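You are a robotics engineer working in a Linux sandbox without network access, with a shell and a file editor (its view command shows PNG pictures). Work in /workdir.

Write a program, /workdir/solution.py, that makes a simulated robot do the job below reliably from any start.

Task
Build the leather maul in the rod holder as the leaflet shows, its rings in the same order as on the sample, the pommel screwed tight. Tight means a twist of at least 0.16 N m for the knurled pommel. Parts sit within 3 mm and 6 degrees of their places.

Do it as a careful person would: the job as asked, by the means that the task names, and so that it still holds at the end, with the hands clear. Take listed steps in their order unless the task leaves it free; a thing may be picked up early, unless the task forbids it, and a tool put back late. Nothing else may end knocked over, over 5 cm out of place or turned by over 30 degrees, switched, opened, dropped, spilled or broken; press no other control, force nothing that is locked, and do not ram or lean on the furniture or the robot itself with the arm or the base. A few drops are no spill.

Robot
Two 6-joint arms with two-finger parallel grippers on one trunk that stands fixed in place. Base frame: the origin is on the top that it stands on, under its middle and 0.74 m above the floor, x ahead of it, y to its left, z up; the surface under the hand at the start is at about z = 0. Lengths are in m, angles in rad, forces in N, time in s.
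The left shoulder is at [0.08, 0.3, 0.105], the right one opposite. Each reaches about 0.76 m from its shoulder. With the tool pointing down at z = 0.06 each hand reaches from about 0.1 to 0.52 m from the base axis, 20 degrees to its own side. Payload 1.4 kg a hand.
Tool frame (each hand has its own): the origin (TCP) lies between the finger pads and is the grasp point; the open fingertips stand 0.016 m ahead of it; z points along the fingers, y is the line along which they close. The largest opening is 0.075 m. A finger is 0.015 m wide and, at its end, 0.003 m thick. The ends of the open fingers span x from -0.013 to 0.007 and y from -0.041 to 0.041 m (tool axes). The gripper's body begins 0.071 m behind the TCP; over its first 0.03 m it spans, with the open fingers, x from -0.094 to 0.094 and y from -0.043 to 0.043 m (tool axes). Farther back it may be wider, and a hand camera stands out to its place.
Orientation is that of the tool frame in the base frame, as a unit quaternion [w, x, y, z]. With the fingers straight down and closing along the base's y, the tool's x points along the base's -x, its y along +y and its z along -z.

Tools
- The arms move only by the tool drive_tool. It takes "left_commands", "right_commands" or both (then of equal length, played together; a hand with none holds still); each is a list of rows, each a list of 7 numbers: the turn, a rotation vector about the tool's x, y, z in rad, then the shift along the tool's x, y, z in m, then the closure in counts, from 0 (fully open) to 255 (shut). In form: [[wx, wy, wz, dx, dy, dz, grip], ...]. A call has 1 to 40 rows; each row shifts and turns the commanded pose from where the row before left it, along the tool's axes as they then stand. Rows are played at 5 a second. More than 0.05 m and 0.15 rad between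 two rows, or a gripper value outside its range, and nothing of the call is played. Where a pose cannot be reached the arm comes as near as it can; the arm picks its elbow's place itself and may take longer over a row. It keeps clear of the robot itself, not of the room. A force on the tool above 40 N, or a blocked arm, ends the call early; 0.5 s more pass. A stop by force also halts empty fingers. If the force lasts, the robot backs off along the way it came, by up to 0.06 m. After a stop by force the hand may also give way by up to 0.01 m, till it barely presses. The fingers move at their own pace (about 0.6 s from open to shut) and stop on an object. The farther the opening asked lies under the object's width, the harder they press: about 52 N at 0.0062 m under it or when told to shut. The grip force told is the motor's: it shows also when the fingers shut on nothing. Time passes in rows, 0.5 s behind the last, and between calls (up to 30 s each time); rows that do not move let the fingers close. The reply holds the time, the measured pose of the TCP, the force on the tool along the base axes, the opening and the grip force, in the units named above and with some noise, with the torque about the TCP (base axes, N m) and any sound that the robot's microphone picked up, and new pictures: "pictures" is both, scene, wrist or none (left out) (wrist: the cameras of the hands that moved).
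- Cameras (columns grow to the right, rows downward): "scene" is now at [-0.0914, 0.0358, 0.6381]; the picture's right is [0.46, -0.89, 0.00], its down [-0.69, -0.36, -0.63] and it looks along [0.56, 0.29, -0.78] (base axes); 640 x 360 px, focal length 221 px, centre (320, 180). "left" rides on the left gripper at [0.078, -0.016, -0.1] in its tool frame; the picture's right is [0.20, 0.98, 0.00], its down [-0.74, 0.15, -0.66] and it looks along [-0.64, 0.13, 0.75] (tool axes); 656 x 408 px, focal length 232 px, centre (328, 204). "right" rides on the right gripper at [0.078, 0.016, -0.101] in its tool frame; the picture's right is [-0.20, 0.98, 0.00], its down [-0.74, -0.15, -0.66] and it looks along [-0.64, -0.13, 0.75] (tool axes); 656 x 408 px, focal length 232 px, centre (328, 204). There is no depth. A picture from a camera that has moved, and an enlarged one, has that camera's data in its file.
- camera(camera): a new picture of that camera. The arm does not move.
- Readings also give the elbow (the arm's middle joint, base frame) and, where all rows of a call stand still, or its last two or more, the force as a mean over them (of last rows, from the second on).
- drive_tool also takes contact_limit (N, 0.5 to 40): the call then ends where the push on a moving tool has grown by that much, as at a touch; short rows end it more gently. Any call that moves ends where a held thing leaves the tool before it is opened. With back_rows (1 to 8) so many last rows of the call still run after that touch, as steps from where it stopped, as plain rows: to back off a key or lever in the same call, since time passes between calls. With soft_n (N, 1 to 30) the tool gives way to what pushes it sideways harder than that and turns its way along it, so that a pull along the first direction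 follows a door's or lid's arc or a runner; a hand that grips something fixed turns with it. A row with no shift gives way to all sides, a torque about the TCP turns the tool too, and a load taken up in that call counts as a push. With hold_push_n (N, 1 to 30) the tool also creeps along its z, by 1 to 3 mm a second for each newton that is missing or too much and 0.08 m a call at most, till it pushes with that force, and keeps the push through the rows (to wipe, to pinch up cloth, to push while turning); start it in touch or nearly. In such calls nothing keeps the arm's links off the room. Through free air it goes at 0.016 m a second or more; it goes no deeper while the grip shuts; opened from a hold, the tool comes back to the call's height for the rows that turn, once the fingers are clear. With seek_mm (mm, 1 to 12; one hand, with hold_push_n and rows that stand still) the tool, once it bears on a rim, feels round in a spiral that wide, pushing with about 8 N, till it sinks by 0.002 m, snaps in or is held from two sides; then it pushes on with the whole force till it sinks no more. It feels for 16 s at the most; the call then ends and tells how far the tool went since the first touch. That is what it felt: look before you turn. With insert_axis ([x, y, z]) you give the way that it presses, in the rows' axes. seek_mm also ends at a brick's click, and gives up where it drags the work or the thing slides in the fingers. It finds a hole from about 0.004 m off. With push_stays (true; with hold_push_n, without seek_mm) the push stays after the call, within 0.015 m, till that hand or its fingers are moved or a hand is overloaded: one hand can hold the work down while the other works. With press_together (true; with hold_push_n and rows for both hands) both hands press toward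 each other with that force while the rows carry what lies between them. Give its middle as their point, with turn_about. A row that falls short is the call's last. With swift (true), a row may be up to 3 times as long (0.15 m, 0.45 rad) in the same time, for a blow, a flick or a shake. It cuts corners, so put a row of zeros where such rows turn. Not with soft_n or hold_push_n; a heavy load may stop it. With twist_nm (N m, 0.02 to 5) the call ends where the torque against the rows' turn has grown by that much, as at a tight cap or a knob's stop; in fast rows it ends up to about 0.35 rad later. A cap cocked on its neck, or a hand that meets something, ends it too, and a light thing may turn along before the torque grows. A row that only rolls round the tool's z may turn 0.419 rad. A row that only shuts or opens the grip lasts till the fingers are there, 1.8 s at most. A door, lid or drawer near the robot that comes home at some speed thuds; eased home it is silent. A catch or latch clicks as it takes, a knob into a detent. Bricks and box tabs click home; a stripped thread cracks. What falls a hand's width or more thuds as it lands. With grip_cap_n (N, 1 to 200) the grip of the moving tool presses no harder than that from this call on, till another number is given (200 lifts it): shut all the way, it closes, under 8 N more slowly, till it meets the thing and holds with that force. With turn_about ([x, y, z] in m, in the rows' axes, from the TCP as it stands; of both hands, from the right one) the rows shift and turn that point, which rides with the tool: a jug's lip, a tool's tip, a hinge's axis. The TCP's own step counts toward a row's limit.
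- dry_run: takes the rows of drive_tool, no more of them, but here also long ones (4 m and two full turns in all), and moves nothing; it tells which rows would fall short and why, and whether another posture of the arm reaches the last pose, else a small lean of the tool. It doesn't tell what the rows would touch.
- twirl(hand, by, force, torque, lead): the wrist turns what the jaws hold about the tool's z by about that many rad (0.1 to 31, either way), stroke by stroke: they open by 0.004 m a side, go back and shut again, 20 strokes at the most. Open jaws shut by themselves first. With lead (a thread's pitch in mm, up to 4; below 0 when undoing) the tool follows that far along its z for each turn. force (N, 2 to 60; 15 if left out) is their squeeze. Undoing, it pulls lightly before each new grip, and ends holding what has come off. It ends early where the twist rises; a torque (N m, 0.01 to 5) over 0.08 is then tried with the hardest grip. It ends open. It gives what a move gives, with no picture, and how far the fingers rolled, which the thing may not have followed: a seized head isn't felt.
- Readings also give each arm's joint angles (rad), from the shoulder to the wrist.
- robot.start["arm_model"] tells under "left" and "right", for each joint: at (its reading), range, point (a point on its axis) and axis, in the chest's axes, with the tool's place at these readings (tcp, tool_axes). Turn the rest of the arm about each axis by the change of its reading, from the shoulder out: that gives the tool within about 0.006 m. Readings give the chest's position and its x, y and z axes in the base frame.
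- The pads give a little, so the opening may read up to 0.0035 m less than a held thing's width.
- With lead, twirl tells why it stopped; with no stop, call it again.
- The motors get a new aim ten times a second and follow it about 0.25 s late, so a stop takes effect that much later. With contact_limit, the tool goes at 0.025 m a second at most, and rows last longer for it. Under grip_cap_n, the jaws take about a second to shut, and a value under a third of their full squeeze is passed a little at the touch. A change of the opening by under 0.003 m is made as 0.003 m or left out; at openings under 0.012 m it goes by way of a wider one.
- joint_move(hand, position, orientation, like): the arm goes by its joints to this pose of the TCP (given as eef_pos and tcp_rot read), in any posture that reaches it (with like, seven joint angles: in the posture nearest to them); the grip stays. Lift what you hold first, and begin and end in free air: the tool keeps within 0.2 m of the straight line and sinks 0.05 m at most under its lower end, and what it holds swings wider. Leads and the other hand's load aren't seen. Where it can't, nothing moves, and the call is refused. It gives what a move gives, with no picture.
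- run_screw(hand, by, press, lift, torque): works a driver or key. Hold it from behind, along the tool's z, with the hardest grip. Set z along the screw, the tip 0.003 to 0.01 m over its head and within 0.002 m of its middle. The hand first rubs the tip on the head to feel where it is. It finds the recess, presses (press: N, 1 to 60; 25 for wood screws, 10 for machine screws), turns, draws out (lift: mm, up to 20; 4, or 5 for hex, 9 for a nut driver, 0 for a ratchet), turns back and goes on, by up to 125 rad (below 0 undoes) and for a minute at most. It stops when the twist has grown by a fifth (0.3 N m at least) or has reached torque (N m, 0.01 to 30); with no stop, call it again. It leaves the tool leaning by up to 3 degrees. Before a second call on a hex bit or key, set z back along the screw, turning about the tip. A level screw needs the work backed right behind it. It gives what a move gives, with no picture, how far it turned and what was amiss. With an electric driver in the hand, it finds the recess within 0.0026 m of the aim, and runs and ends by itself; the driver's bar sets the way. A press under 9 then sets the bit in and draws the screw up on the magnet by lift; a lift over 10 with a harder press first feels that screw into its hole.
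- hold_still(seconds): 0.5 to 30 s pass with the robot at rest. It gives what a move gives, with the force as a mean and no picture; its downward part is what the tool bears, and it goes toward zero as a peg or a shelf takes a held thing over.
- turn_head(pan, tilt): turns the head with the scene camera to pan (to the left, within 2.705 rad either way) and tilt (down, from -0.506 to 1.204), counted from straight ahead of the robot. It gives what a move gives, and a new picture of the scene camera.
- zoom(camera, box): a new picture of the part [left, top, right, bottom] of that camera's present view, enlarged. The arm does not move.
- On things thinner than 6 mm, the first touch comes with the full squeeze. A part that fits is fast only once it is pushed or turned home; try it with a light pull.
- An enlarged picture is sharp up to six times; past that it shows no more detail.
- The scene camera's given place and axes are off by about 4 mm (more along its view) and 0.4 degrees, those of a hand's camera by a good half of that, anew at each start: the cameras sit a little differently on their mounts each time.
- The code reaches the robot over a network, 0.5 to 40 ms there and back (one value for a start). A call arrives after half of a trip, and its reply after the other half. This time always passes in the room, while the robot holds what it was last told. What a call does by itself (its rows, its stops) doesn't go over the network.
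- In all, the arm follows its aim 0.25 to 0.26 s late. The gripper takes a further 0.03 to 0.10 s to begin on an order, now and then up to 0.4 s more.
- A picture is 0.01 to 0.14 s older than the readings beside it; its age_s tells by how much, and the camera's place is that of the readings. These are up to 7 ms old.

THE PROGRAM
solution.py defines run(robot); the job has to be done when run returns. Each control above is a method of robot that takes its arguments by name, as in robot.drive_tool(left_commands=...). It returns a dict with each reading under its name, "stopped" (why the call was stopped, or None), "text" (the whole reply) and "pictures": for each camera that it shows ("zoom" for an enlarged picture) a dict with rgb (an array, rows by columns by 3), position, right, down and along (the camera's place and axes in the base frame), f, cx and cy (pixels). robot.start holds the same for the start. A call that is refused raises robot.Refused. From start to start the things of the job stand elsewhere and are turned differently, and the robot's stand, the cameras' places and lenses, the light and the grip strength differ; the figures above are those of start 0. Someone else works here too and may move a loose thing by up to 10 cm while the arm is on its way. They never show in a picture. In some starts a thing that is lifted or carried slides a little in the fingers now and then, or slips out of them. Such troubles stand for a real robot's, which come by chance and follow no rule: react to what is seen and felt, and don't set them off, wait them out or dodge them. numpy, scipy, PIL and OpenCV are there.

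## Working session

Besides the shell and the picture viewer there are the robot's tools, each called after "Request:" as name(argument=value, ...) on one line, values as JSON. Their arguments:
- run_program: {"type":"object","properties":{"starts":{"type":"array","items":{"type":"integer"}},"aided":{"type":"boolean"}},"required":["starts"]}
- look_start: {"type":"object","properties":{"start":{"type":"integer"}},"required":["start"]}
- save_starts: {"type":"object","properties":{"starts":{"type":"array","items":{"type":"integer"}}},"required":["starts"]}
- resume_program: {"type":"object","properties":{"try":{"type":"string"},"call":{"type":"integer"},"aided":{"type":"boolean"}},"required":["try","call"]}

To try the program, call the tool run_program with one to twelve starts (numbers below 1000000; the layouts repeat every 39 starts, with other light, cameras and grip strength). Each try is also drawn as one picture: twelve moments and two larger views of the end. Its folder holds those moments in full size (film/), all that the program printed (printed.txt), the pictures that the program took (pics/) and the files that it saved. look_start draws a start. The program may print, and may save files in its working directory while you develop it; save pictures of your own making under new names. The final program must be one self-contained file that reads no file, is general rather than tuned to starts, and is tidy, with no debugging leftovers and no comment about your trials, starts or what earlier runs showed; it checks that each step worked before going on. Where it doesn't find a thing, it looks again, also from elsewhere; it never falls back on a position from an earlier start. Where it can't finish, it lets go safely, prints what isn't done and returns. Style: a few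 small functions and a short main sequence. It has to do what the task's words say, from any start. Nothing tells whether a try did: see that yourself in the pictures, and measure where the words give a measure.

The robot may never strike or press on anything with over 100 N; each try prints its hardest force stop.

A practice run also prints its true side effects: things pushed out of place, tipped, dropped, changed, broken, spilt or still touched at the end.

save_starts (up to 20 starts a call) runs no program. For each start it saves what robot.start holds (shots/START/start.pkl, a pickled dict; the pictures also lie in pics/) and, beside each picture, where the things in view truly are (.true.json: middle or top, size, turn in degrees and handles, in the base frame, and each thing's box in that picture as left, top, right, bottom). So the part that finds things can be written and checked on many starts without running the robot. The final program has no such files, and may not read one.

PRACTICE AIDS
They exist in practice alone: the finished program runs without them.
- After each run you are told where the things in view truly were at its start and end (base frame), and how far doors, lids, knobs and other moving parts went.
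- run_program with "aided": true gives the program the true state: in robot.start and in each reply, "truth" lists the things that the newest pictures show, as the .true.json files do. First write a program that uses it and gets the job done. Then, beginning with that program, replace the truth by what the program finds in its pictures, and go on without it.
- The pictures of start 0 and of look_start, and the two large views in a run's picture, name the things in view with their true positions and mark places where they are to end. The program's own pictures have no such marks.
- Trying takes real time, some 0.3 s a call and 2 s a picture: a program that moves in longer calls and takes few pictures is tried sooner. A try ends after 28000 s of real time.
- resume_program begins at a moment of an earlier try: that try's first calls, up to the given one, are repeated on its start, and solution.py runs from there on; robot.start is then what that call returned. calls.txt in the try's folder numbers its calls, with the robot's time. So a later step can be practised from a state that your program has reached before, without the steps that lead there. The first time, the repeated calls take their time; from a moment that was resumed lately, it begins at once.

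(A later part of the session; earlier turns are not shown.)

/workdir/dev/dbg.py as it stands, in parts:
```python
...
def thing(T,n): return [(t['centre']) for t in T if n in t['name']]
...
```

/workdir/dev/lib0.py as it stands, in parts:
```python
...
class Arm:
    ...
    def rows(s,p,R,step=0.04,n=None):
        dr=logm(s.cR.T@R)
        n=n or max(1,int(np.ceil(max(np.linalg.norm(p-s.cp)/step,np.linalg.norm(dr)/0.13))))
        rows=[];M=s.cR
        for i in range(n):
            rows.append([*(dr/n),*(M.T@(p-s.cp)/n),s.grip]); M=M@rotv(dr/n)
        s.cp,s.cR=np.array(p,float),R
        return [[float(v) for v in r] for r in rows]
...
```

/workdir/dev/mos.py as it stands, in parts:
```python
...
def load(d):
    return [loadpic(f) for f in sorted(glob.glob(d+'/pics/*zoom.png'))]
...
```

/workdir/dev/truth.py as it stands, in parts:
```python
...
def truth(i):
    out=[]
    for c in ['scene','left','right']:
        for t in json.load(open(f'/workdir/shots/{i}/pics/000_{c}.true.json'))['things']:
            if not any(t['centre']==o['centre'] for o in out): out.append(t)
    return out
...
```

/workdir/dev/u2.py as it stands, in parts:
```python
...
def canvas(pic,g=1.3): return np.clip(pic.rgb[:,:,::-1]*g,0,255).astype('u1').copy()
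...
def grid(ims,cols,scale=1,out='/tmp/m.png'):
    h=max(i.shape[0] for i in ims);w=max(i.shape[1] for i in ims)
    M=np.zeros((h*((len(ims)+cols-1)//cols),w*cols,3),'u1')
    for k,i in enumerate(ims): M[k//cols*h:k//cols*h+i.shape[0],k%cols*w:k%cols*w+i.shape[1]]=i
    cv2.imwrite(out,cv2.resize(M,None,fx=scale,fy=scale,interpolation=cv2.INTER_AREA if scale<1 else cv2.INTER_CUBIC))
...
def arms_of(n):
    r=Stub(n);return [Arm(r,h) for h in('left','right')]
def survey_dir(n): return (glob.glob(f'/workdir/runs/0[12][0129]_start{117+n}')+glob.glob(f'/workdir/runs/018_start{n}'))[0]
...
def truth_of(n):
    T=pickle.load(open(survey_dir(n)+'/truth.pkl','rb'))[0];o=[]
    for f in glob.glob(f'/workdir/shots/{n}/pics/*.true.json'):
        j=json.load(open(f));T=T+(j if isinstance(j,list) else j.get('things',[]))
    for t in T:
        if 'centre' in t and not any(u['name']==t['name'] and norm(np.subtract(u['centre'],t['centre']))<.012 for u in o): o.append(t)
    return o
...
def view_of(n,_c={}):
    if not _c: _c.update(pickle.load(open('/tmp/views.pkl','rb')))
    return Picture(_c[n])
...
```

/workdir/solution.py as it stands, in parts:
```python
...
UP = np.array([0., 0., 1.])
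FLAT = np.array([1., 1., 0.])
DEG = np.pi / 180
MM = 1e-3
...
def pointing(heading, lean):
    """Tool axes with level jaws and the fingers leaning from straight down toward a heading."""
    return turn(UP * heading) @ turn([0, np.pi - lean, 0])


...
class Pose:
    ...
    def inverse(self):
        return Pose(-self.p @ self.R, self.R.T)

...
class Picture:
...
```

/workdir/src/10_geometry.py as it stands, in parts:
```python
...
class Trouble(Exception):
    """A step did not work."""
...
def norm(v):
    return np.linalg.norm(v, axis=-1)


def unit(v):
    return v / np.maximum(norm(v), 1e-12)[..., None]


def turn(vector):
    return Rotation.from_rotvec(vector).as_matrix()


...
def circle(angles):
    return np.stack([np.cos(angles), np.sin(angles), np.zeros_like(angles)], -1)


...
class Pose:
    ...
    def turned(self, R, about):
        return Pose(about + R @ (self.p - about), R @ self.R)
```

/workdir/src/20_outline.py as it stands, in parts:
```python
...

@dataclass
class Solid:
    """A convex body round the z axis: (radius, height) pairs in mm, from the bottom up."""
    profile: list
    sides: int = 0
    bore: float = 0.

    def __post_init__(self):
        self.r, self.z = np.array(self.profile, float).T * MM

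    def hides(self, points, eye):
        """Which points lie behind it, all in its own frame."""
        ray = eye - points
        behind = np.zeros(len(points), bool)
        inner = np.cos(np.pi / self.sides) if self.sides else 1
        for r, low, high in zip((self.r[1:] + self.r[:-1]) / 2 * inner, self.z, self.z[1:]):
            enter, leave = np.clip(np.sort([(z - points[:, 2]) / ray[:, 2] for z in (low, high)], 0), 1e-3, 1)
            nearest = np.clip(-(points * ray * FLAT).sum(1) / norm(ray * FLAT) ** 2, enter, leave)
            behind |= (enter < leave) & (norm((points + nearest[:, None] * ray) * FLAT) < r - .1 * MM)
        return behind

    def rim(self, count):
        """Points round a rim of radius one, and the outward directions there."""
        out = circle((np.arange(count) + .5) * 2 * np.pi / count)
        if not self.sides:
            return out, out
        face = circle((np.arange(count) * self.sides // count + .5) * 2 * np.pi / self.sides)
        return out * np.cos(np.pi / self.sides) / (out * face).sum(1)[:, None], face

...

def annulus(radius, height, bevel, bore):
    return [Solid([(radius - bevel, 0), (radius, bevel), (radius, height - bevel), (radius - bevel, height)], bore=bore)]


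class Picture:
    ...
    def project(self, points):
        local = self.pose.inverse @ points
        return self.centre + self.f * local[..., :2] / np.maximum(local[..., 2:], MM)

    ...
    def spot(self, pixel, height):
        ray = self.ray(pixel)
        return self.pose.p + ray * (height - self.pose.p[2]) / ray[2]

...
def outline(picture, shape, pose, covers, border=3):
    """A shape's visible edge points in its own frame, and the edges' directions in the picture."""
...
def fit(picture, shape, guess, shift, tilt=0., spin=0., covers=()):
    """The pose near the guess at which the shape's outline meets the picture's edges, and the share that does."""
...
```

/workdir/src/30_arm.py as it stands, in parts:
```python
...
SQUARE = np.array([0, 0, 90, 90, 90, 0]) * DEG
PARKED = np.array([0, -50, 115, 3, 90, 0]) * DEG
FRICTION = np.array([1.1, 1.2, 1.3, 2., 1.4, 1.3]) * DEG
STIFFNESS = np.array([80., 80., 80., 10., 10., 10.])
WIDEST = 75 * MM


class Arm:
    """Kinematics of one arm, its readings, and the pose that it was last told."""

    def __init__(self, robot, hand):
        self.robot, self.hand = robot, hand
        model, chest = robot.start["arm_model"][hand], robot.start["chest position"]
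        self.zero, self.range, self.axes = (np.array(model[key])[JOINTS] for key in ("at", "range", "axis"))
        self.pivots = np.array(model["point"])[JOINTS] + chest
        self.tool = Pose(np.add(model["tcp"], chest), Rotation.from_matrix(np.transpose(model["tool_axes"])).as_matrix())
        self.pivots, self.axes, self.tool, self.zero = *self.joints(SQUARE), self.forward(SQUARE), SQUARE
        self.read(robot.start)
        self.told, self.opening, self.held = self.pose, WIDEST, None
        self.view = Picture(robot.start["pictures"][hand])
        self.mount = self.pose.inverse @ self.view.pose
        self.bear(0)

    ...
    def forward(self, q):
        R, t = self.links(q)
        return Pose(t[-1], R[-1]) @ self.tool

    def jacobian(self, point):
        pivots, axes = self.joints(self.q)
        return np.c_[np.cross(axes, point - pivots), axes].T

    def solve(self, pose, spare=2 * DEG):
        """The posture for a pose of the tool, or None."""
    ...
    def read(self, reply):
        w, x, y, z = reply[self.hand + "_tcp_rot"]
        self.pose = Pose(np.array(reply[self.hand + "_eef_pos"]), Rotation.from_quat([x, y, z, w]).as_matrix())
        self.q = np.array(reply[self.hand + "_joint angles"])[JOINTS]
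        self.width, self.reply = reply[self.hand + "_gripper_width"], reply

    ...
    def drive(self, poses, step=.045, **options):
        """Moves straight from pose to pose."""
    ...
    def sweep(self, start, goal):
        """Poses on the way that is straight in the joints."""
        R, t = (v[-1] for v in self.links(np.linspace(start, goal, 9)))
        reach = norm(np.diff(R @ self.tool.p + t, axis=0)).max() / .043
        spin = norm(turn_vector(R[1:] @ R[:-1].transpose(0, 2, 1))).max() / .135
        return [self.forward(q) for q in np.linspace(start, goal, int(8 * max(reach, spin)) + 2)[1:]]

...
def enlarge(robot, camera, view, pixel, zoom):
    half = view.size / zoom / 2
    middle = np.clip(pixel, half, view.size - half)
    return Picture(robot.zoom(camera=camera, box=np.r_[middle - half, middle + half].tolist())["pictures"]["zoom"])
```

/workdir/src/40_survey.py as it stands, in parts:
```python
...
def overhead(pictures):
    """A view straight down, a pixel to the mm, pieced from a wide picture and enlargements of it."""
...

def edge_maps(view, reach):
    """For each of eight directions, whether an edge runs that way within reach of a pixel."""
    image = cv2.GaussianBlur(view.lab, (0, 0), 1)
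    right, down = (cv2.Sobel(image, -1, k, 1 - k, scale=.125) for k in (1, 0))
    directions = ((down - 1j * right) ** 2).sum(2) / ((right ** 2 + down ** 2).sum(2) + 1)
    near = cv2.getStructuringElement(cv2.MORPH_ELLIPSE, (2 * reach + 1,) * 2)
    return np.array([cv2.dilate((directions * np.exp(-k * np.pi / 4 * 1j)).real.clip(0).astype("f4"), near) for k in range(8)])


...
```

View /tmp/m.png

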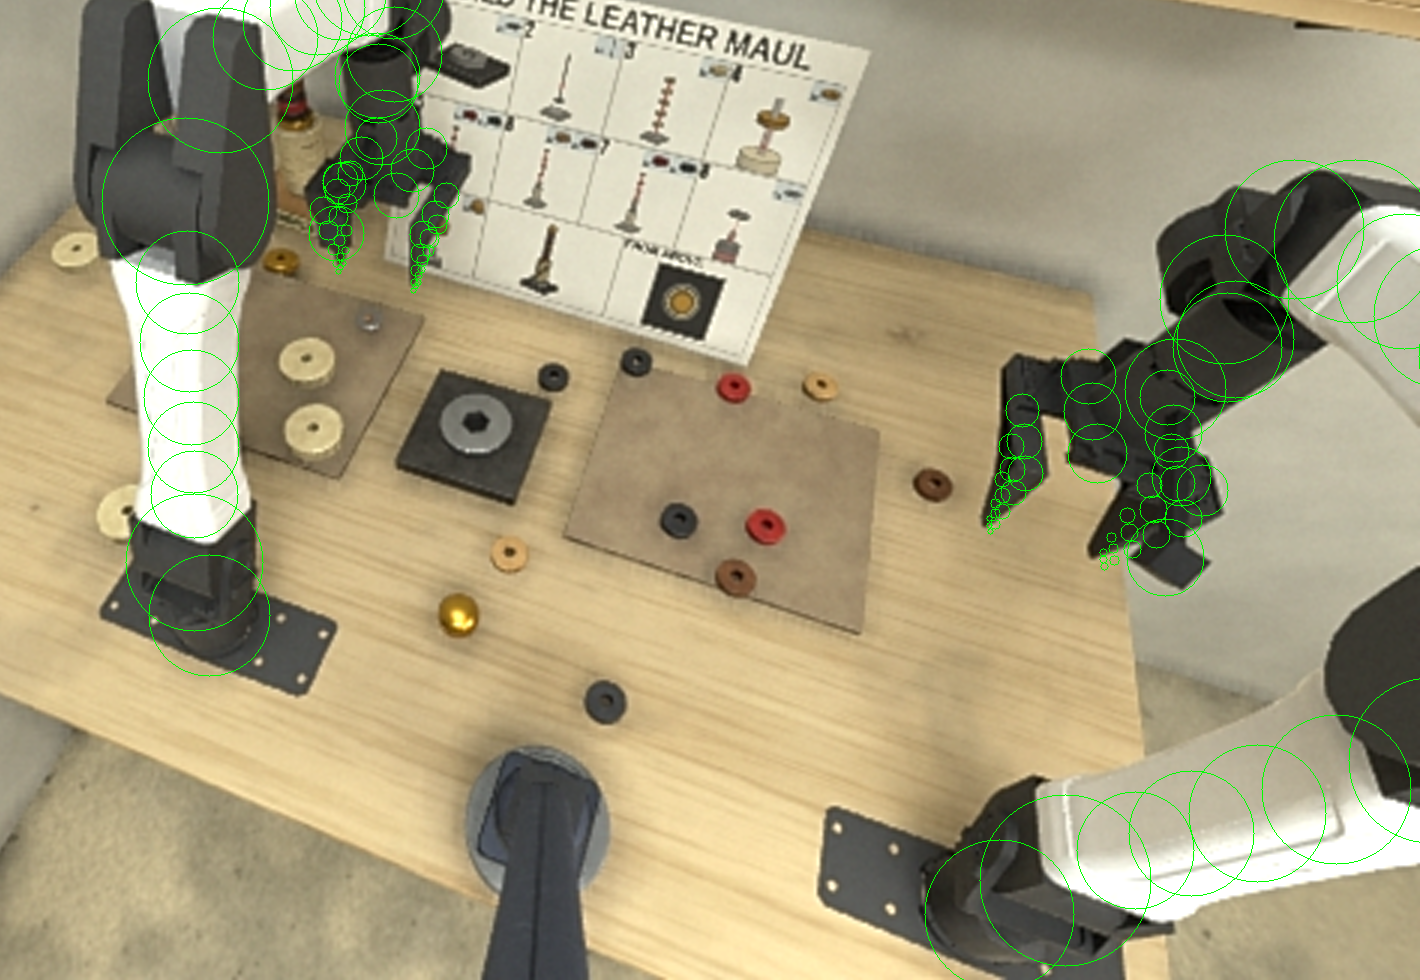

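```bash
cd /workdir; python - <<'E'
s=open('src/20_outline.py').read()
s=s.replace('''    def rim(self, count):''','''    def distance(self, points):
        out, up = norm(points * FLAT) - self.r.max(), np.maximum(self.z[0] - points[..., 2], points[..., 2] - self.z[-1])
        return np.hypot(out.clip(0), up.clip(0)) + np.maximum(out, up).clip(None, 0)

    def corners(self):
        return (self.r[:, None, None] * self.rim(24)[0] + self.z[:, None, None] * UP).reshape(-1, 3)

    def rim(self, count):''')
a=s.index('@dataclass\nclass Sheet');b=s.index('def annulus')
s=s[:a]+'''@dataclass
class Slab:
    """A box, in mm, known by the outline of its top."""
    length: float
    width: float
    height: float

    def hides(self, points, eye):
        return np.zeros(len(points), bool)

    def distance(self, points):
        out = abs(points - UP * self.height / 2 * MM) - np.array([self.length, self.width, self.height]) / 2 * MM
        return norm(out.clip(0)) + out.max(-1).clip(None, 0)

    def corners(self):
        top = np.array([[1, 1, 2], [-1, 1, 2], [-1, -1, 2], [1, -1, 2]]) * [self.length, self.width, self.height] / 2 * MM
        return np.vstack([top, top * FLAT])

    def edges(self, eye, count=30):
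        starts = self.corners()[:4]
        ends = np.roll(starts, 1, 0)
        return np.linspace(starts, ends, count + 2)[1:-1].reshape(-1, 3), np.tile(unit(ends - starts), (count, 1))


'''+s[b:]
open('src/20_outline.py','w').write(s)

open('src/25_parts.py','w').write('''
# ---------------------------------------------------------------- the things of the job

@dataclass(eq=False)
class Kind:
    """A kind of thing. Its origin is the middle of its underside."""
    name: str
    shape: list
    weight: float = 0.
    count: int = 1

    def __post_init__(self):
        corners = np.vstack([solid.corners() for solid in self.shape])
        self.radius, self.height = norm(corners * FLAT).max(), corners[:, 2].max()


@dataclass(eq=False)
class Thing:
    kind: Kind
    pose: Pose
    colour: object = None

    @property
    def middle(self):
        return self.pose @ (UP * self.kind.height / 2)

    def distance(self, points):
        local = self.pose.inverse @ points
        return np.min([solid.distance(local) for solid in self.kind.shape], 0)


DOME = [(15, 0), (18, 3.2), (18, 17.5), (14.6, 23.5), (13.5, 24.5), (7, 27), (.5, 28.3)]
ROD = Kind("rod", [Solid([(13.8, 0), (13.8, 10)], sides=6), Solid([(26, 10), (26, 15)]), Solid([(5, 15), (5, 226.2), (4, 228)])], 2.5)
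DISC = Kind("rawhide disc", annulus(28, 16, 1, 5.5), .5, 5)
COLLAR = Kind("brass collar", annulus(21, 9, 1, 5.5), 1.)
RING = Kind("leather ring", annulus(16.5, 10.5, 1, 5.5), .1, 10)
WASHER = Kind("steel washer", annulus(15, 3, 1, 5.5), .15)
POMMEL = Kind("pommel", [Solid(DOME)], 1.5)
STAND = Kind("wooden stand", annulus(23, 12, 1, 15))
HOLDER = Kind("rod holder", [Slab(120, 120, 18), Solid([(34, 18), (34, 32)])])
MAT = Kind("mat", [Slab(220, 260, 9)], count=2)
LEAFLET = Kind("leaflet", [Slab(304, 425, 0)])
SAMPLE = Kind("sample", [Solid([(28, 35), (28, 115)]), Solid([(21, 115), (21, 124)]), Solid([(16.5, 124), (16.5, 229)]),
                         Solid([(r, z + 232) for r, z in DOME])])
PEDESTAL = Kind("pedestal", [Slab(100, 100, 30)])
SOCKET = [Solid([(14.3, 31.9), (14.3, 32)], sides=6)]
TIP = [Solid([(5, -50), (5, -18.4)]), Solid([(4.98, -18.4), (4.98, -1.85), (4, 0)])]


@dataclass
class Fingers:
    """Both fingers in the tool's frame, for what they hide."""
    width: float
    middle: float

    def hides(self, points, eye):
        x, y, z = (points + unit(eye - points) * np.arange(0, .05, .002)[:, None, None]).T
        back, out = .016 - z, abs(y - self.middle) - self.width / 2
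        return ((back > 0) & (x < .008) & (x > -.008 - 1.15 * back) & (out > -.0007) & (out < .004 + .35 * back)).any(1)
''')

s=open('src/30_arm.py').read()
s=s.replace('''WIDEST = 75 * MM
''','''WIDEST = 75 * MM
LINK_BALLS = [[(60, 30, 50), (75, 100, 52)],
              [(80, 160, 36), (80, 200, 32), (80, 240, 32), (80, 280, 34), (80, 320, 40), (80, 369, 56)],
              [(100, 415, 55), (150, 429, 44), (195, 429, 34), (235, 429, 32), (275, 429, 34)],
              [(325, 429, 42), (365, 405, 40), (360, 355, 40)],
              [(325, 355, 35)]]
''')
s=s.replace('''    def jacobian(self, point):''','''    def hand_balls(self, opening, held=None):
        """Balls (x, y, z, radius) in the tool's frame round the fingers, the gripper, the camera and what is held."""
        balls = [(x, side * (opening / 2 / MM + r - 1), 16 - back, r) for side in (-1, 1)
                 for back, r in ((3, 3), (12, 4), (26, 7), (45, 11), (65, 14)) for x in np.linspace(8 - r, 1.5 * r - 8 - 1.15 * back, 3)]
        balls += [(x, y, -83, 20) for x in (-8, -45, -78) for y in (-25, 25)]
        balls += [(-44, 0, -120, 33), (-44, 0, -160, 33), (40, 0, -122, 15), (85, -16 * np.sign(self.pivots[0, 1]), -112, 22)]
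        balls = np.array(balls) * MM
        for solid in held.kind.shape if held else ():
            low, high, r = solid.z[0], solid.z[-1], solid.r.max()
            small = min(r, (high - low) / 2)
            points = circle(np.arange(10) * .63) * (r - small) + np.linspace(low + small, high - small, 10)[:, None] * UP
            balls = np.vstack([balls, np.c_[held.pose @ points, np.full(10, small)]])
        return balls

    def body(self, qs, opening, held=None):
        """Middles of balls round the whole arm for some postures, their radii, and the links that they ride on."""
        arm = [(k, x * MM, self.pivots[0, 1], z * MM, r * MM) for k, link in enumerate(LINK_BALLS) for x, z, r in link]
        hand = self.hand_balls(opening, held)
        balls = np.vstack([arm, np.c_[np.full(len(hand), 5), self.tool @ hand[:, :3], hand[:, 3]]])
        links = balls[:, 0].astype(int)
        R, t = self.links(np.atleast_2d(qs))
        return np.einsum("knij,kj->nki", R[links], balls[:, 1:4]) + t[links].swapaxes(0, 1), balls[:, 4], links

    def jacobian(self, point):''')
open('src/30_arm.py','w').write(s)

s=open('src/40_survey.py').read()
s=s[:s.index('def edge_maps')]
s+='''class Scan:
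    """The edges in an overhead view, from which each thing is wiped once it is found."""

    def __init__(self, pictures):
        self.view = overhead(pictures)
        image = cv2.GaussianBlur(self.view.lab, (0, 0), 1)
        right, down = (cv2.Sobel(image, -1, k, 1 - k, scale=.125) for k in (1, 0))
        directions = ((down - 1j * right) ** 2).sum(2) / ((right ** 2 + down ** 2).sum(2) + 1.5)
        self.edges = [(directions * np.exp(-k * np.pi / 4 * 1j)).real.clip(0).astype("f4") for k in range(8)]
        self.open = np.ones(image.shape[:2], "u1")

    def wipe(self, points):
        hull = cv2.convexHull(self.view.project(points).clip(-1e4, 1e4).astype("i4"))
        cv2.fillConvexPoly(self.open, hull, 0)
        cv2.polylines(self.open, [hull], True, 0, 5)

    def wipe_thing(self, thing):
        for solid in thing.kind.shape:
            self.wipe(thing.pose @ solid.corners())

    def wipe_arm(self, arm):
        points, radii, _ = arm.body(arm.q, arm.opening)
        for point, radius in zip(points[0], radii):
            self.wipe(point + radius * circle(np.arange(16) * .39))

    def search(self, shape, attitudes, step=.004):
        """Poses all over the bench at which a shape's outline lies on edges, with their scores, the best first."""
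        near = cv2.getStructuringElement(cv2.MORPH_ELLIPSE, (round(step / MM) + 1,) * 2)
        edges = np.array([cv2.dilate(way * self.open, near) for way in self.edges])
        cells, offsets = np.mgrid[.05:.7:.2, -.7:.8:.2].transpose(1, 2, 0), np.arange(-.1, .0999, step)
        scores = np.zeros((len(attitudes), cells.shape[0], len(offsets), cells.shape[1], len(offsets)))
        for k, i, j in np.ndindex(len(attitudes), *cells.shape[:2]):
            pose = attitudes[k] + np.r_[cells[i, j], 0]
            points, along = outline(self.view, shape, pose, (), border=-200)
            pixels = self.view.project((pose @ points)[:, None] + offsets[:, None] * FLAT).clip(0, self.view.size - 1).astype(int)
            ways = np.round(np.arctan2(along[:, 1], along[:, 0]) * 8 / np.pi).astype(int) % 8
            scores[k, i, :, j] = edges[ways[:, None, None], pixels[:, :, None, 1], pixels[:, None, :, 0]].sum(0) / max(len(ways), 50)
        scores = scores.reshape(len(attitudes), len(cells) * len(offsets), -1)
        best = cv2.GaussianBlur(scores.max(0), (3, 3), .5)
        spots = np.argwhere(best == ndimage.maximum_filter(best, int(.02 / step) + 2))
        return [(best[i, j], attitudes[scores[:, i, j].argmax()] + np.r_[cells[0, 0] - .1 + [i * step, j * step], 0])
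                for i, j in spots[np.argsort(-best[tuple(spots.T)])[:30]]]

    def fixture(self, kind, attitudes, step=.004):
        """The best match for a thing that stays where it is."""
        guesses = [pose for _, pose in self.search(kind.shape, attitudes, step)[:3]]
        fits = [fit(self.view, kind.shape, pose, step * FLAT, 0, .04) for pose in guesses]
        pose, quality = max(fits, key=lambda pair: pair[1])
        self.quality = sorted(round(q, 2) for _, q in fits)[::-1]
        if quality < .3:
            raise Trouble(f"the {kind.name} is not in sight")
        return Thing(kind, pose)


def headings(first, last, step, pose=Pose(np.zeros(3))):
    return [pose.turned(turn(UP * yaw * DEG), np.zeros(3)) for yaw in range(first, last, step)]
'''
open('src/40_survey.py','w').write(s)
E
cat >> dev/u2.py <<'E'
def scan_of(n):
    global overhead
    o=overhead;overhead=lambda p:view_of(n);s=Scan(None);overhead=o;return s
def parked_arms(n):
    A=arms_of(n)
    for a,q in zip(A,pickle.load(open(survey_dir(n)+'/truth.pkl','rb'))[1]): a.q=q;a.pose=a.told=a.forward(q)
    return A
E
cat > dev/d3.py <<'E'
from u2 import *
import time
F={}
for n in map(int,sys.argv[1:]):
    t0=time.time();s=scan_of(n);H=np.array([t['centre'] for t in truth_of(n) if t['name']=='rod holder'][0])*FLAT;o=[];T=[]
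    lab=s.view.lab;wood=np.median(lab[550:700,700:1000].reshape(-1,3),0)
    m=norm(cv2.blur(lab,(5,5))[...,1:]-wood[1:])<.3*norm(wood[1:])
    cols=np.flatnonzero(m[100:].mean(0)>.3);rows=np.flatnonzero(m[:,500:1200].mean(1)>.08)
    o.append('bench %s %s'%((s.view.spot(np.array([cols[0],rows[0]]),0)-H)[:2]*1e3,wood))
    for a in parked_arms(n): s.wipe_arm(a)
    for kind,att,step in((LEAFLET,headings(-30,31,3,Pose(UP*.132,turn([0,-60*DEG,0]))),.008),(HOLDER,headings(-45,45,15),.004),(SAMPLE,headings(0,1,1),.004),(MAT,headings(-90,90,5),.008),(MAT,headings(-90,90,5),.008)):
        try: th=s.fixture(kind,att,step)
        except Trouble as e: o.append(str(e));continue
        T.append(th);p=th.pose;o.append('%s %s %d %s'%(kind.name[:4],((p.p-H)[:2]*1e3).round().astype(int),np.arctan2(-p.R[0,1],p.R[1,1])/DEG,s.quality[:2]))
        if kind is MAT:
            c=p@MAT.shape[0].corners()[:4]
            for a,b in zip(c,np.roll(c,1,0)): s.wipe(np.array([a,b]))
        else: s.wipe_thing(th)
    print(n,*o,'%.0f'%(time.time()-t0),flush=True)
    pickle.dump([(t.kind.name,t.pose.p,t.pose.R) for t in T],open(f'/tmp/fix{n}.pkl','wb'))
E
cd dev; export OMP_NUM_THREADS=1; (python d3.py $(seq 0 19) > /tmp/a.txt &  python d3.py $(seq 20 38) > /tmp/b.txt; wait); cat /tmp/a.txt /tmp/b.txt | tr -s ' '
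```

```text
0 bench [428.5 584.83] [50.01 3.39 22.52] leaf [282 -35] 0 [0.81, 0.68] rod [3 2] 0 [0.65, 0.24] the sample is not in sight mat [ 24 237] 0 [0.67, 0.45] mat [ 24 237] 0 [0.67, 0.45] 7
1 bench [432.81 579.38] [56.25 6.41 22.66] leaf [273 -44] 2 [0.89, 0.79] rod [ 4 -1] 0 [0.79, 0.36] samp [285 289] 0 [0.5, 0.26] mat [ 23 -235] 0 [0.59, 0.49] mat [ 23 -235] 0 [0.59, 0.49] 7
2 bench [422.55 583.61] [50.34 0.3 15.12] leaf [269 -37] 0 [0.9, 0.75] rod [1 0] 0 [0.74, 0.3] samp [294 278] 0 [0.42, 0.25] mat [ 23 235] 0 [0.62, 0.54] mat [ 18 -235] 0 [0.54, 0.45] 7
3 bench [437.92 584.45] [62.17 0.42 25.5 ] leaf [283 8] -3 [0.75, 0.7] rod [ 5 -1] 0 [0.81, 0.3] samp [294 310] 0 [0.5, 0.25] mat [ 23 235] 0 [0.8, 0.64] mat [ 23 235] 0 [0.8, 0.64] 7
4 bench [420.5 580.54] [52.83 1.55 21.17] leaf [281 -30] 0 [0.82, 0.74] rod [-1 -3] 0 [0.76, 0.21] samp [261 307] 0 [0.56, 0.25] mat [ 19 233] 0 [0.63, 0.49] mat [ 34 -242] 0 [0.49, 0.41] 7
5 bench [421.34 570.49] [67.88 -3.17 15.64] leaf [394 -20] 0 [0.71, 0.71] rod [-7 -2] 0 [0.66, 0.45] samp [ 479 -1004] 0 [0.31, 0.25] mat [ 12 232] 0 [0.66, 0.65] mat [ 14 -235] 0 [0.65, 0.65] 7
6 bench [432.79 589.75] [61.9 4.23 23.12] leaf [281 -25] 1 [0.76, 0.75] rod [7 1] 0 [0.76, 0.32] samp [301 323] 0 [0.51, 0.36] mat [ 27 237] 0 [0.67, 0.57] mat [ 27 237] 0 [0.67, 0.57] 7
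7 bench [432.81 585.47] [62.08 4.3 27.39] leaf [296 5] 0 [0.95, 0.64] rod [3 0] 0 [0.83, 0.38] samp [288 309] 0 [0.5, 0.23] mat [ 41 -230] 0 [0.7, 0.7] mat [ 21 235] 0 [0.7, 0.7] 7
8 bench [426.65 587.32] [70.99 3.92 25.47] leaf [296 -49] 0 [0.93, 0.56] rod [-2 1] 0 [0.82, 0.37] samp [273 291] 0 [0.57, 0.24] mat [ 25 -226] 0 [0.69, 0.64] mat [ 19 236] 0 [0.64, 0.36] 8
9 bench [425.63 582.59] [50.45 0.61 17.3 ] leaf [292 -15] 0 [0.85, 0.78] rod [-2 1] 0 [0.76, 0.34] samp [269 273] 0 [0.56, 0.31] mat [ 16 236] 0 [0.66, 0.6] mat [ 16 236] 0 [0.66, 0.6] 7
10 bench [426.65 586.68] [59.16 3.92 26.14] leaf [251 4] 3 [0.91, 0.75] rod [0 1] 0 [0.76, 0.31] samp [254 310] 0 [0.68, 0.25] mat [ 20 236] 0 [0.76, 0.56] mat [ 18 -234] 0 [0.56, 0.46] 7
11 bench [415.39 571.13] [58.58 4.33 22.22] leaf [278 -42] 0 [0.64, 0.62] rod [-4 -2] 0 [0.65, 0.23] samp [274 268] 0 [0.43, 0.22] mat [ 15 232] 0 [0.6, 0.57] mat [ 15 232] 0 [0.6, 0.57] 7
12 bench [437.92 587.71] [62.32 4.03 26.94] leaf [266 5] 1 [0.8, 0.69] rod [2 1] 0 [0.59, 0.3] samp [289 300] 0 [0.46, 0.34] mat [ 22 237] 0 [0.54, 0.51] mat [ 22 237] 0 [0.54, 0.51] 7
13 bench [438.95 582.59] [63.67 3.28 25.59] leaf [415 -21] -2 [0.74, 0.71] rod [ 3 -5] 0 [0.65, 0.38] samp [279 283] 0 [0.45, 0.0] mat [ 21 231] 0 [0.59, 0.42] mat [ 36 -235] 1 [0.42, 0.42] 7
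14 bench [426.65 590.01] [58.71 3.03 25.31] leaf [275 -14] 0 [0.74, 0.63] rod [-3 5] 0 [0.83, 0.32] samp [279 269] 0 [0.5, 0.26] mat [ 17 241] 0 [0.66, 0.55] mat [ 16 -228] 0 [0.55, 0.39] 7
15 bench [430.74 603.07] [57.02 3.62 21.05] leaf [291 4] 2 [0.93, 0.81] rod [ 5 10] 0 [0.71, 0.33] samp [292 299] 0 [0.47, 0.31] mat [ 28 -217] 4 [0.53, 0.53] mat [ 24 246] 0 [0.53, 0.42] 7
16 bench [431.58 570.49] [54.47 3.31 19.81] leaf [300 -34] -2 [0.9, 0.8] rod [3 6] 0 [0.65, 0.35] the sample is not in sight mat [ 23 241] 0 [0.72, 0.48] mat [ 23 241] 0 [0.72, 0.48] 7
17 bench [428.71 598.98] [64.86 2.16 23.64] leaf [269 -25] 2 [0.94, 0.8] rod [-3 7] 0 [0.71, 0.32] samp [293 288] 0 [0.46, 0.35] mat [ 16 -229] 0 [0.67, 0.56] mat [ 15 243] 0 [0.56, 0.44] 6
18 bench [447.15 583.61] [58.9 0.84 21.16] leaf [420 93] 0 [0.72, 0.71] rod [10 -3] 0 [0.62, 0.38] samp [261 276] 0 [0.57, 0.24] mat [ 23 231] 0 [0.54, 0.43] mat [ 23 231] 0 [0.54, 0.43] 7
19 bench [421.53 589.57] [55.77 2.61 19.17] leaf [255 -35] 2 [0.89, 0.72] rod [-1 1] 0 [0.77, 0.23] samp [248 278] 0 [0.65, 0.24] mat [ 16 -235] 0 [0.64, 0.53] mat [ 20 237] 0 [0.53, 0.48] 7
20 bench [421.34 584.83] [58.33 2.06 22.91] leaf [280 -37] 0 [0.88, 0.73] rod [-4 2] 0 [0.69, 0.3] samp [292 307] 0 [0.66, 0.25] mat [ 16 237] 0 [0.75, 0.59] mat [ 16 237] 0 [0.75, 0.59] 8
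21 bench [419.48 581.56] [54.78 -0.31 19.52] leaf [405 -26] 0 [0.78, 0.78] rod [-1 -1] 0 [0.72, 0.36] samp [273 306] 0 [0.47, 0.3] mat [ 20 234] 0 [0.71, 0.57] mat [ 17 -237] 0 [0.57, 0.37] 7
22 bench [423.58 590.01] [77.29 3.31 25.05] leaf [278 -13] 0 [0.75, 0.66] rod [-1 5] 0 [0.84, 0.3] samp [269 274] 0 [0.62, 0.24] mat [ 17 241] 0 [0.7, 0.61] mat [ 20 -229] 0 [0.61, 0.41] 7
23 bench [430.75 530.54] [73.53 1.42 22.75] leaf [288 -39] 3 [0.76, 0.74] rod [ 1 -1] 0 [0.68, 0.32] samp [295 304] 0 [0.33, 0.23] mat [ 19 235] 0 [0.72, 0.56] mat [ 19 235] 0 [0.72, 0.56] 7
24 bench [417.43 585.66] [42.85 2.84 16.11] leaf [265 -15] 0 [0.8, 0.67] rod [-2 0] 0 [0.73, 0.31] samp [284 300] 0 [0.42, 0.2] mat [ 19 235] 0 [0.6, 0.52] mat [ 17 -232] 0 [0.52, 0.33] 7
25 bench [421.54 590.4 ] [60. 1.5 20.66] leaf [254 -17] 5 [0.93, 0.72] rod [-4 3] 0 [0.84, 0.36] samp [267 307] 0 [0.62, 0.29] mat [ 16 239] 0 [0.75, 0.72] mat [ 16 239] 0 [0.75, 0.72] 7
26 bench [412.3 592.83] [69.56 0.36 23.12] leaf [249 0] 0 [0.92, 0.8] rod [-11 6] 0 [0.76, 0.37] samp [262 286] 0 [0.66, 0.27] mat [ 8 240] 0 [0.74, 0.53] mat [ 8 240] 0 [0.74, 0.53] 7
27 bench [417.43 581.56] [68.35 3.12 22.59] leaf [263 -15] 0 [0.9, 0.7] rod [-5 1] 0 [0.7, 0.29] samp [239 265] 0 [0.69, 0.27] mat [ 15 236] 0 [0.54, 0.51] mat [ 15 236] 0 [0.54, 0.51] 7
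28 bench [434.84 590.39] [64.59 2.19 24.19] leaf [244 -16] 0 [0.95, 0.65] rod [2 3] 0 [0.83, 0.35] samp [272 275] 0 [0.59, 0.39] mat [ 22 -232] 0 [0.71, 0.67] mat [ 21 239] 0 [0.67, 0.45] 8
29 bench [449.19 587.57] [60.06 5.86 27.11] leaf [284 -49] -3 [0.93, 0.77] rod [0 1] 0 [0.8, 0.29] samp [298 315] 0 [0.48, 0.29] mat [ 18 -233] 0 [0.63, 0.5] mat [ 18 -233] 0 [0.63, 0.5] 7
30 bench [440.99 594.74] [61.15 0.83 21.99] leaf [421 -4] 0 [0.79, 0.77] rod [11 4] 0 [0.75, 0.33] samp [272 274] 0 [0.61, 0.26] mat [ 32 -232] 0 [0.63, 0.53] mat [69 9] -89 [0.52, 0.4] 8
31 bench [436.9 583.81] [49.97 1.58 20.42] leaf [429 -9] 2 [0.76, 0.72] rod [1 1] 0 [0.59, 0.37] samp [ 429 -934] 0 [0.34, 0.13] mat [ 19 236] 0 [0.46, 0.41] mat [ 20 -237] 0 [0.41, 0.41] 7
32 bench [432.79 574.58] [56.03 0.67 18.19] leaf [297 18] -2 [0.95, 0.8] rod [8 5] 0 [0.67, 0.28] samp [360 580] 0 [0.34, 0.15] mat [ 29 240] 0 [0.61, 0.51] mat [ 31 -224] 0 [0.51, 0.34] 7
33 bench [417.43 581.56] [66.08 2.64 18.78] leaf [397 5] 0 [0.71, 0.7] rod [-6 0] 0 [0.74, 0.43] samp [275 299] 0 [0.5, 0.28] mat [ 15 234] 0 [0.71, 0.57] mat [ 13 -232] 0 [0.57, 0.49] 7
34 bench [422.55 572.54] [57.37 1.19 20.89] leaf [274 4] -5 [0.8, 0.74] rod [0 0] 0 [0.68, 0.33] samp [246 297] 0 [0.55, 0.34] mat [ 20 235] 0 [0.64, 0.5] mat [ 20 235] 0 [0.64, 0.5] 7
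35 bench [429.73 585.85] [53.44 2.11 22.12] leaf [286 10] 2 [0.95, 0.8] rod [1 1] 0 [0.66, 0.33] samp [264 308] 0 [0.54, 0.26] mat [ 21 237] 0 [0.74, 0.61] mat [ 20 -235] 0 [0.61, 0.46] 7
36 bench [426.45 557.17] [65.23 3.97 26.72] leaf [269 -7] -2 [0.83, 0.72] rod [ 0 -3] 0 [0.61, 0.33] samp [481 589] 0 [0.4, 0.19] mat [ 21 225] 0 [0.63, 0.47] mat [ 21 225] 0 [0.63, 0.47] 6
37 bench [435.86 593.85] [64.75 1.73 23.39] leaf [425 -14] 0 [0.75, 0.73] rod [4 2] 0 [0.7, 0.44] samp [263 304] 0 [0.68, 0.35] mat [ 22 -234] 0 [0.55, 0.5] mat [ 23 238] 0 [0.5, 0.43] 7
38 bench [412.31 576.25] [61.45 1.3 22.11] leaf [271 -14] 3 [0.72, 0.69] rod [-7 0] 0 [0.63, 0.27] samp [261 304] 0 [0.55, 0.27] mat [ 12 231] 0 [0.77, 0.64] mat [ 12 231] 0 [0.77, 0.64] 7
```

```bash
cd /workdir; cat > dev/d4.py <<'E'
from u2 import *
ims=[]
for n in range(39):
    s=scan_of(n);H=np.array([t['centre'] for t in truth_of(n) if t['name']=='rod holder'][0])*FLAT;o=[]
    lab=cv2.blur(s.view.lab,(5,5));wood=np.median(lab[550:700,700:1000].reshape(-1,3),0)
    m=norm(lab[...,1:]-wood[1:])<.33*norm(wood[1:])
    m=ndimage.binary_opening(m,np.ones((9,9)))
    cols=np.flatnonzero(m.mean(0)>.12);rows=np.flatnonzero(m.mean(1)>.05)
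    o.append('bench %s'%((s.view.spot(np.array([cols[0],rows[0]]),0)-H)[:2]*1e3).round())
    for a in parked_arms(n): s.wipe_arm(a)
    paper=(lab[...,0]>wood[0])&(norm(lab[...,1:])<.6*norm(wood[1:]))&(s.open>0)
    paper[:rows[0]]=0;paper[:,:cols[0]]=0;paper[:,cols[0]+1150:]=0
    lb,k=ndimage.label(paper);big=lb==np.bincount(lb[paper]).argmax()
    px=np.argwhere(ndimage.binary_closing(paper,np.ones((9,9))))
    lb,k=ndimage.label(ndimage.binary_closing(paper,np.ones((7,7))));px=np.argwhere(lb==np.bincount(lb[paper]).argmax())[:,::-1]
    l,r=(s.view.spot(px[(px@[k,2]).argmax()],0) for k in(-1,1))
    print(n,*o,((l+r)/2-H)[:2]*1e3,'%.0f'%(norm(l-r)*1e3),'%.0f'%(np.arctan2((r-l)[0],(l-r)[1])/DEG))
    if n in(0,5,16,31,32,36): ims.append((canvas(s.view)*(.5+.5*s.open[...,None])).astype('u1')[:400,:700])
grid(ims,3,.6)
E
cd dev; rm -f /tmp/m.png; python d4.py | tr -s ' '
```

```text
0 bench [433. 587.] [208.78 -35.42] 419 1
1 bench [434. 579.] [200.27 -46.51] 418 2
2 bench [434. 585.] [194.63 -39.2 ] 420 2
3 bench [439. 585.] [211.03 15.92] 422 -5
4 bench [423. 582.] [198.22 -25.88] 418 -2
5 bench [421. 580.] [183.17 -19.54] 418 1
6 bench [440. 591.] [207.94 -31.52] 421 3
7 bench [435. 586.] [223.32 2.61] 420 1
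8 bench [429. 588.] [223.31 -44.2 ] 421 -2
9 bench [427. 584.] [207.95 -11.03] 419 -2
10 bench [430. 588.] [192.58 2.29] 429 1
11 bench [417. 573.] [192.59 -38.88] 413 -0
12 bench [440. 589.] [193.09 8.43] 425 0
13 bench [440. 584.] [196.17 -3.86] 423 -2
14 bench [426. 592.] [201.81 -16.92] 419 1
15 bench [438. 604.] [217.67 2.29] 422 3
16 bench [435. 594.] [226.71 -31.84] 420 -2
17 bench [430. 600.] [195.15 -27.42] 422 3
18 bench [448. 587.] [199.25 -20.76] 424 0
19 bench [430. 592.] [181.83 -37.34] 422 2
20 bench [426. 586.] [206.73 -35.94] 422 -0
21 bench [425. 583.] [186.95 -11.03] 421 -1
22 bench [429. 591.] [211.02 6.64] 386 1
23 bench [433. 577.] [215.63 -46.18] 421 4
24 bench [424. 587.] [192.07 -14.61] 420 0
25 bench [424. 592.] [181.32 -19.61] 420 4
26 bench [416. 594.] [175.68 -1.81] 419 1
27 bench [417. 583.] [177.73 -14.62] 416 -0
28 bench [436. 591.] [171.07 -11.41] 423 -2
29 bench [436. 589.] [211.54 -42.92] 420 -4
30 bench [450. 598.] [198.73 -15.78] 424 0
31 bench [438. 591.] [204.37 -8.79] 426 2
32 bench [435. 594.] [223.82 21.43] 421 -3
33 bench [421. 583.] [179.78 -43.81] 417 1
34 bench [425. 583.] [206.41 10.17] 424 -6
35 bench [431. 587.] [213.59 9.65] 423 2
36 bench [427. 574.] [197. -6.23] 418 -1
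37 bench [438. 594.] [206.41 -2.32] 424 -0
38 bench [414. 577.] [197.19 -13.27] 413 3
```

View /tmp/m.png

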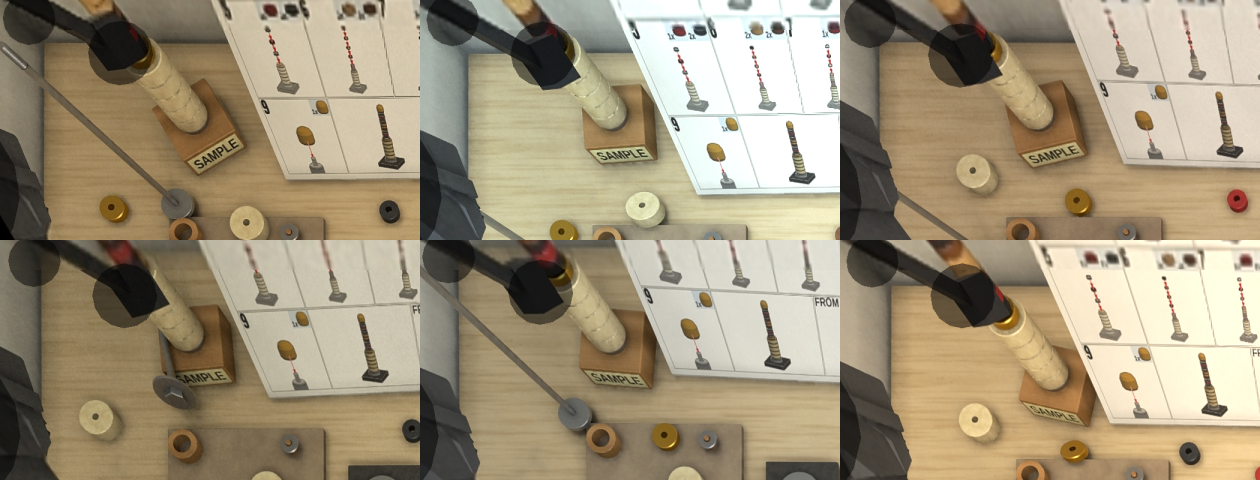

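```bash
cd /workdir; sed -i 's/PARKED = np.array(\[0, -50, 115, 3, 90, 0\])/PARKED = np.array([0, -50, 88, 15, 90, 0])/' src/30_arm.py
cat > dev/s3.py <<'E'
import pickle
def rise(arm):
    steps = [(0, .15, 5), (0, .215, 21), (0, .3, 42)] if arm.hand == "left" else [(0, .125, 25), (.05, .2, 38), (.07, .3, 45)]
    poses = [Pose(arm.pose.p * FLAT + [-back, 0, height], pointing(0, lean * DEG)) for back, height, lean in steps]
    return poses + arm.sweep(arm.solve(poses[-1]), PARKED)
def run(robot):
    arms=[Arm(robot,h) for h in('left','right')]
    T=list(robot.start['truth'])
    for a in arms: a.drive(rise(a))
    r=robot.turn_head(pan=0.,tilt=1.0);view=Picture(r['pictures']['scene']);T+=r['truth']
    for x in(.15,.46):
        for y in(.52,.175,-.175,-.52):
            P=np.array([x,y,0]);k=(view.pose.inverse@P)[2]*1050/view.f
            half=view.size/k/2;m=np.clip(view.project(P),half,view.size-half)
            T+=robot.zoom(camera='scene',box=np.r_[m-half,m+half].tolist())['truth']
    H=np.array([t['centre'] for t in T if t['name']=='rod holder'][0]);enlarge(robot,'scene',view,view.project(H+[.28,.29,.14]),min(6,1300/view.f))
    pickle.dump((T,[a.q for a in arms]),open('truth.pkl','wb'))
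E
cd dev; python -c "
from u2 import *
exec(open('s3.py').read())
for n in range(39):
    H=np.array([t['centre'] for t in truth_of(n) if t['name']=='rod holder'][0])*FLAT
    shelf=Thing(Kind('s',[Slab(300,370,200)]),Pose(H+[.315,-.425,.40]));wall=Thing(Kind('w',[Slab(3000,100,1500)]),Pose(H+[0,.63,0]))
    o=[]
    for a in arms_of(n):
        P=rise(a);qs=[a.q]+[a.solve(p) for p in P];assert all(q is not None for q in qs),(n,[q is None for q in qs])
        qs=np.vstack([np.linspace(u,v,5) for u,v in zip(qs,qs[1:])]);pts,r,_=a.body(qs,.075);d=np.minimum(shelf.distance(pts)-r,wall.distance(pts)-r).min(1)
        o+=[round(d[0]*1e3),round(d.min()*1e3),int(d.argmin())]
    if min(o[1],o[4])<40: print(n,o)
print(a.forward(PARKED))
"; cd ..; cat src/[0-8]*.py dev/s3.py > solution.py
```

```text
Traceback (most recent call last):
  File "<string>", line 9, in <module>
    P=rise(a);qs=[a.q]+[a.solve(p) for p in P];assert all(q is not None for q in qs),(n,[q is None for q in qs])
                                                      ~~~^^^^^^^^^^^^^^^^^^^^^^^^^^^
AssertionError: (0, [False, False, False, False, False, False, False, False, False, False, False, False, True, True, True])
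```

```bash
cd /workdir; python - <<'E'
s=open('src/30_arm.py').read()
s=s.replace("PARKED = np.array([0, -50, 88, 15, 90, 0]) * DEG\n","")
s=s.replace("""        self.read(robot.start)
""","""        self.side = np.sign(self.pivots[0, 1])
        self.parked = np.array([0, -38, 97, 6, 90, 80 * self.side]) * DEG
        self.read(robot.start)
""").replace("-16 * np.sign(self.pivots[0, 1])","-16 * self.side")
open('src/30_arm.py','w').write(s)
E
sed -i 's/PARKED/arm.parked/' dev/s3.py
cd dev; cat > r1.py <<'E'
from u2 import *
exec(open('s3.py').read())
for n in range(39):
    H=np.array([t['centre'] for t in truth_of(n) if t['name']=='rod holder'][0])*FLAT
    shelf=Thing(Kind('s',[Slab(300,370,200)]),Pose(H+[.315,-.425,.40]));wall=Thing(Kind('w',[Slab(3000,100,1500)]),Pose(H+[0,.63,0]))
    o=[]
    for a in arms_of(n):
        P=rise(a);qs=[a.q]+[a.solve(p) for p in P];assert all(q is not None for q in qs),(n,[q is None for q in qs])
        qs=np.vstack([np.linspace(u,v,5) for u,v in zip(qs,qs[1:])]);pts,r,_=a.body(qs,.075);d=np.minimum(shelf.distance(pts)-r,wall.distance(pts)-r).min(1)
        o+=[round(d[0]*1e3),round(d.min()*1e3),int(d.argmin())]
    if min(o[1],o[4])<40: print(n,o)
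for a in arms_of(0): print(a.forward(a.parked).p,(a.forward(a.parked)@a.mount).p)
E
python r1.py; cd ..; cat src/[0-8]*.py dev/s3.py > solution.py
```

```text
0 [289, 240, 67, 29, 29, 0]
5 [290, 240, 67, 28, 28, 0]
16 [291, 239, 67, 29, 29, 0]
20 [290, 240, 67, 29, 29, 0]
22 [187, 170, 54, 11, 11, 0]
36 [290, 240, 67, 29, 29, 0]
[0.32 0.26 0.59] [0.23 0.18 0.54]
[ 0.32 -0.34  0.59] [ 0.24 -0.42  0.52]
```

```bash
cd /workdir; python - <<'E'
s=open('src/30_arm.py').read()
s=s.replace("        self.parked = np.array([0, -38, 97, 6, 90, 80 * self.side]) * DEG\n","")
s=s.replace("        self.side = np.sign(self.pivots[0, 1])\n","").replace("-16 * self.side","-16 * np.sign(self.pivots[0, 1])")
s=s.replace("FRICTION =","PARKED = np.array([0, -38, 97, 6, 90, 80]) * DEG\nFRICTION =",1)
open('src/30_arm.py','w').write(s)
E
sed -i 's/arm.parked/PARKED/' dev/s3.py; sed -i 's/a.parked/PARKED/g' dev/r1.py; cd dev; python r1.py; python -c "
from u2 import *
for a in arms_of(0): print(a.axes, a.range/DEG)"; cd ..; cat src/[0-8]*.py dev/s3.py > solution.py
```

```text
0 [289, 240, 67, 29, 29, 0]
5 [290, 240, 67, 28, 28, 0]
16 [291, 239, 67, 29, 29, 0]
20 [290, 240, 67, 29, 29, 0]
22 [187, 170, 54, 11, 11, 0]
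36 [290, 240, 67, 29, 29, 0]
[0.32 0.26 0.59] [0.23 0.18 0.54]
[ 0.32 -0.26  0.59] [ 0.23 -0.18  0.54]
[[ 0.  0. -1.]
 [ 0.  1.  0.]
 [ 0.  1.  0.]
 [ 0.  1. -0.]
 [ 1. -0. -0.]
 [ 0. -0.  1.]] [[-148.  173.]
 [ -88.  118.]
 [   2.  175.]
 [ -88.   88.]
 [   2.  178.]
 [-118.  118.]]
[[ 0.  0.  1.]
 [-0.  1.  0.]
 [-0.  1.  0.]
 [-0.  1.  0.]
 [-1. -0.  0.]
 [-0. -0. -1.]] [[-148.  173.]
 [ -88.  118.]
 [   2.  175.]
 [ -88.   88.]
 [   2.  178.]
 [-118.  118.]]
```

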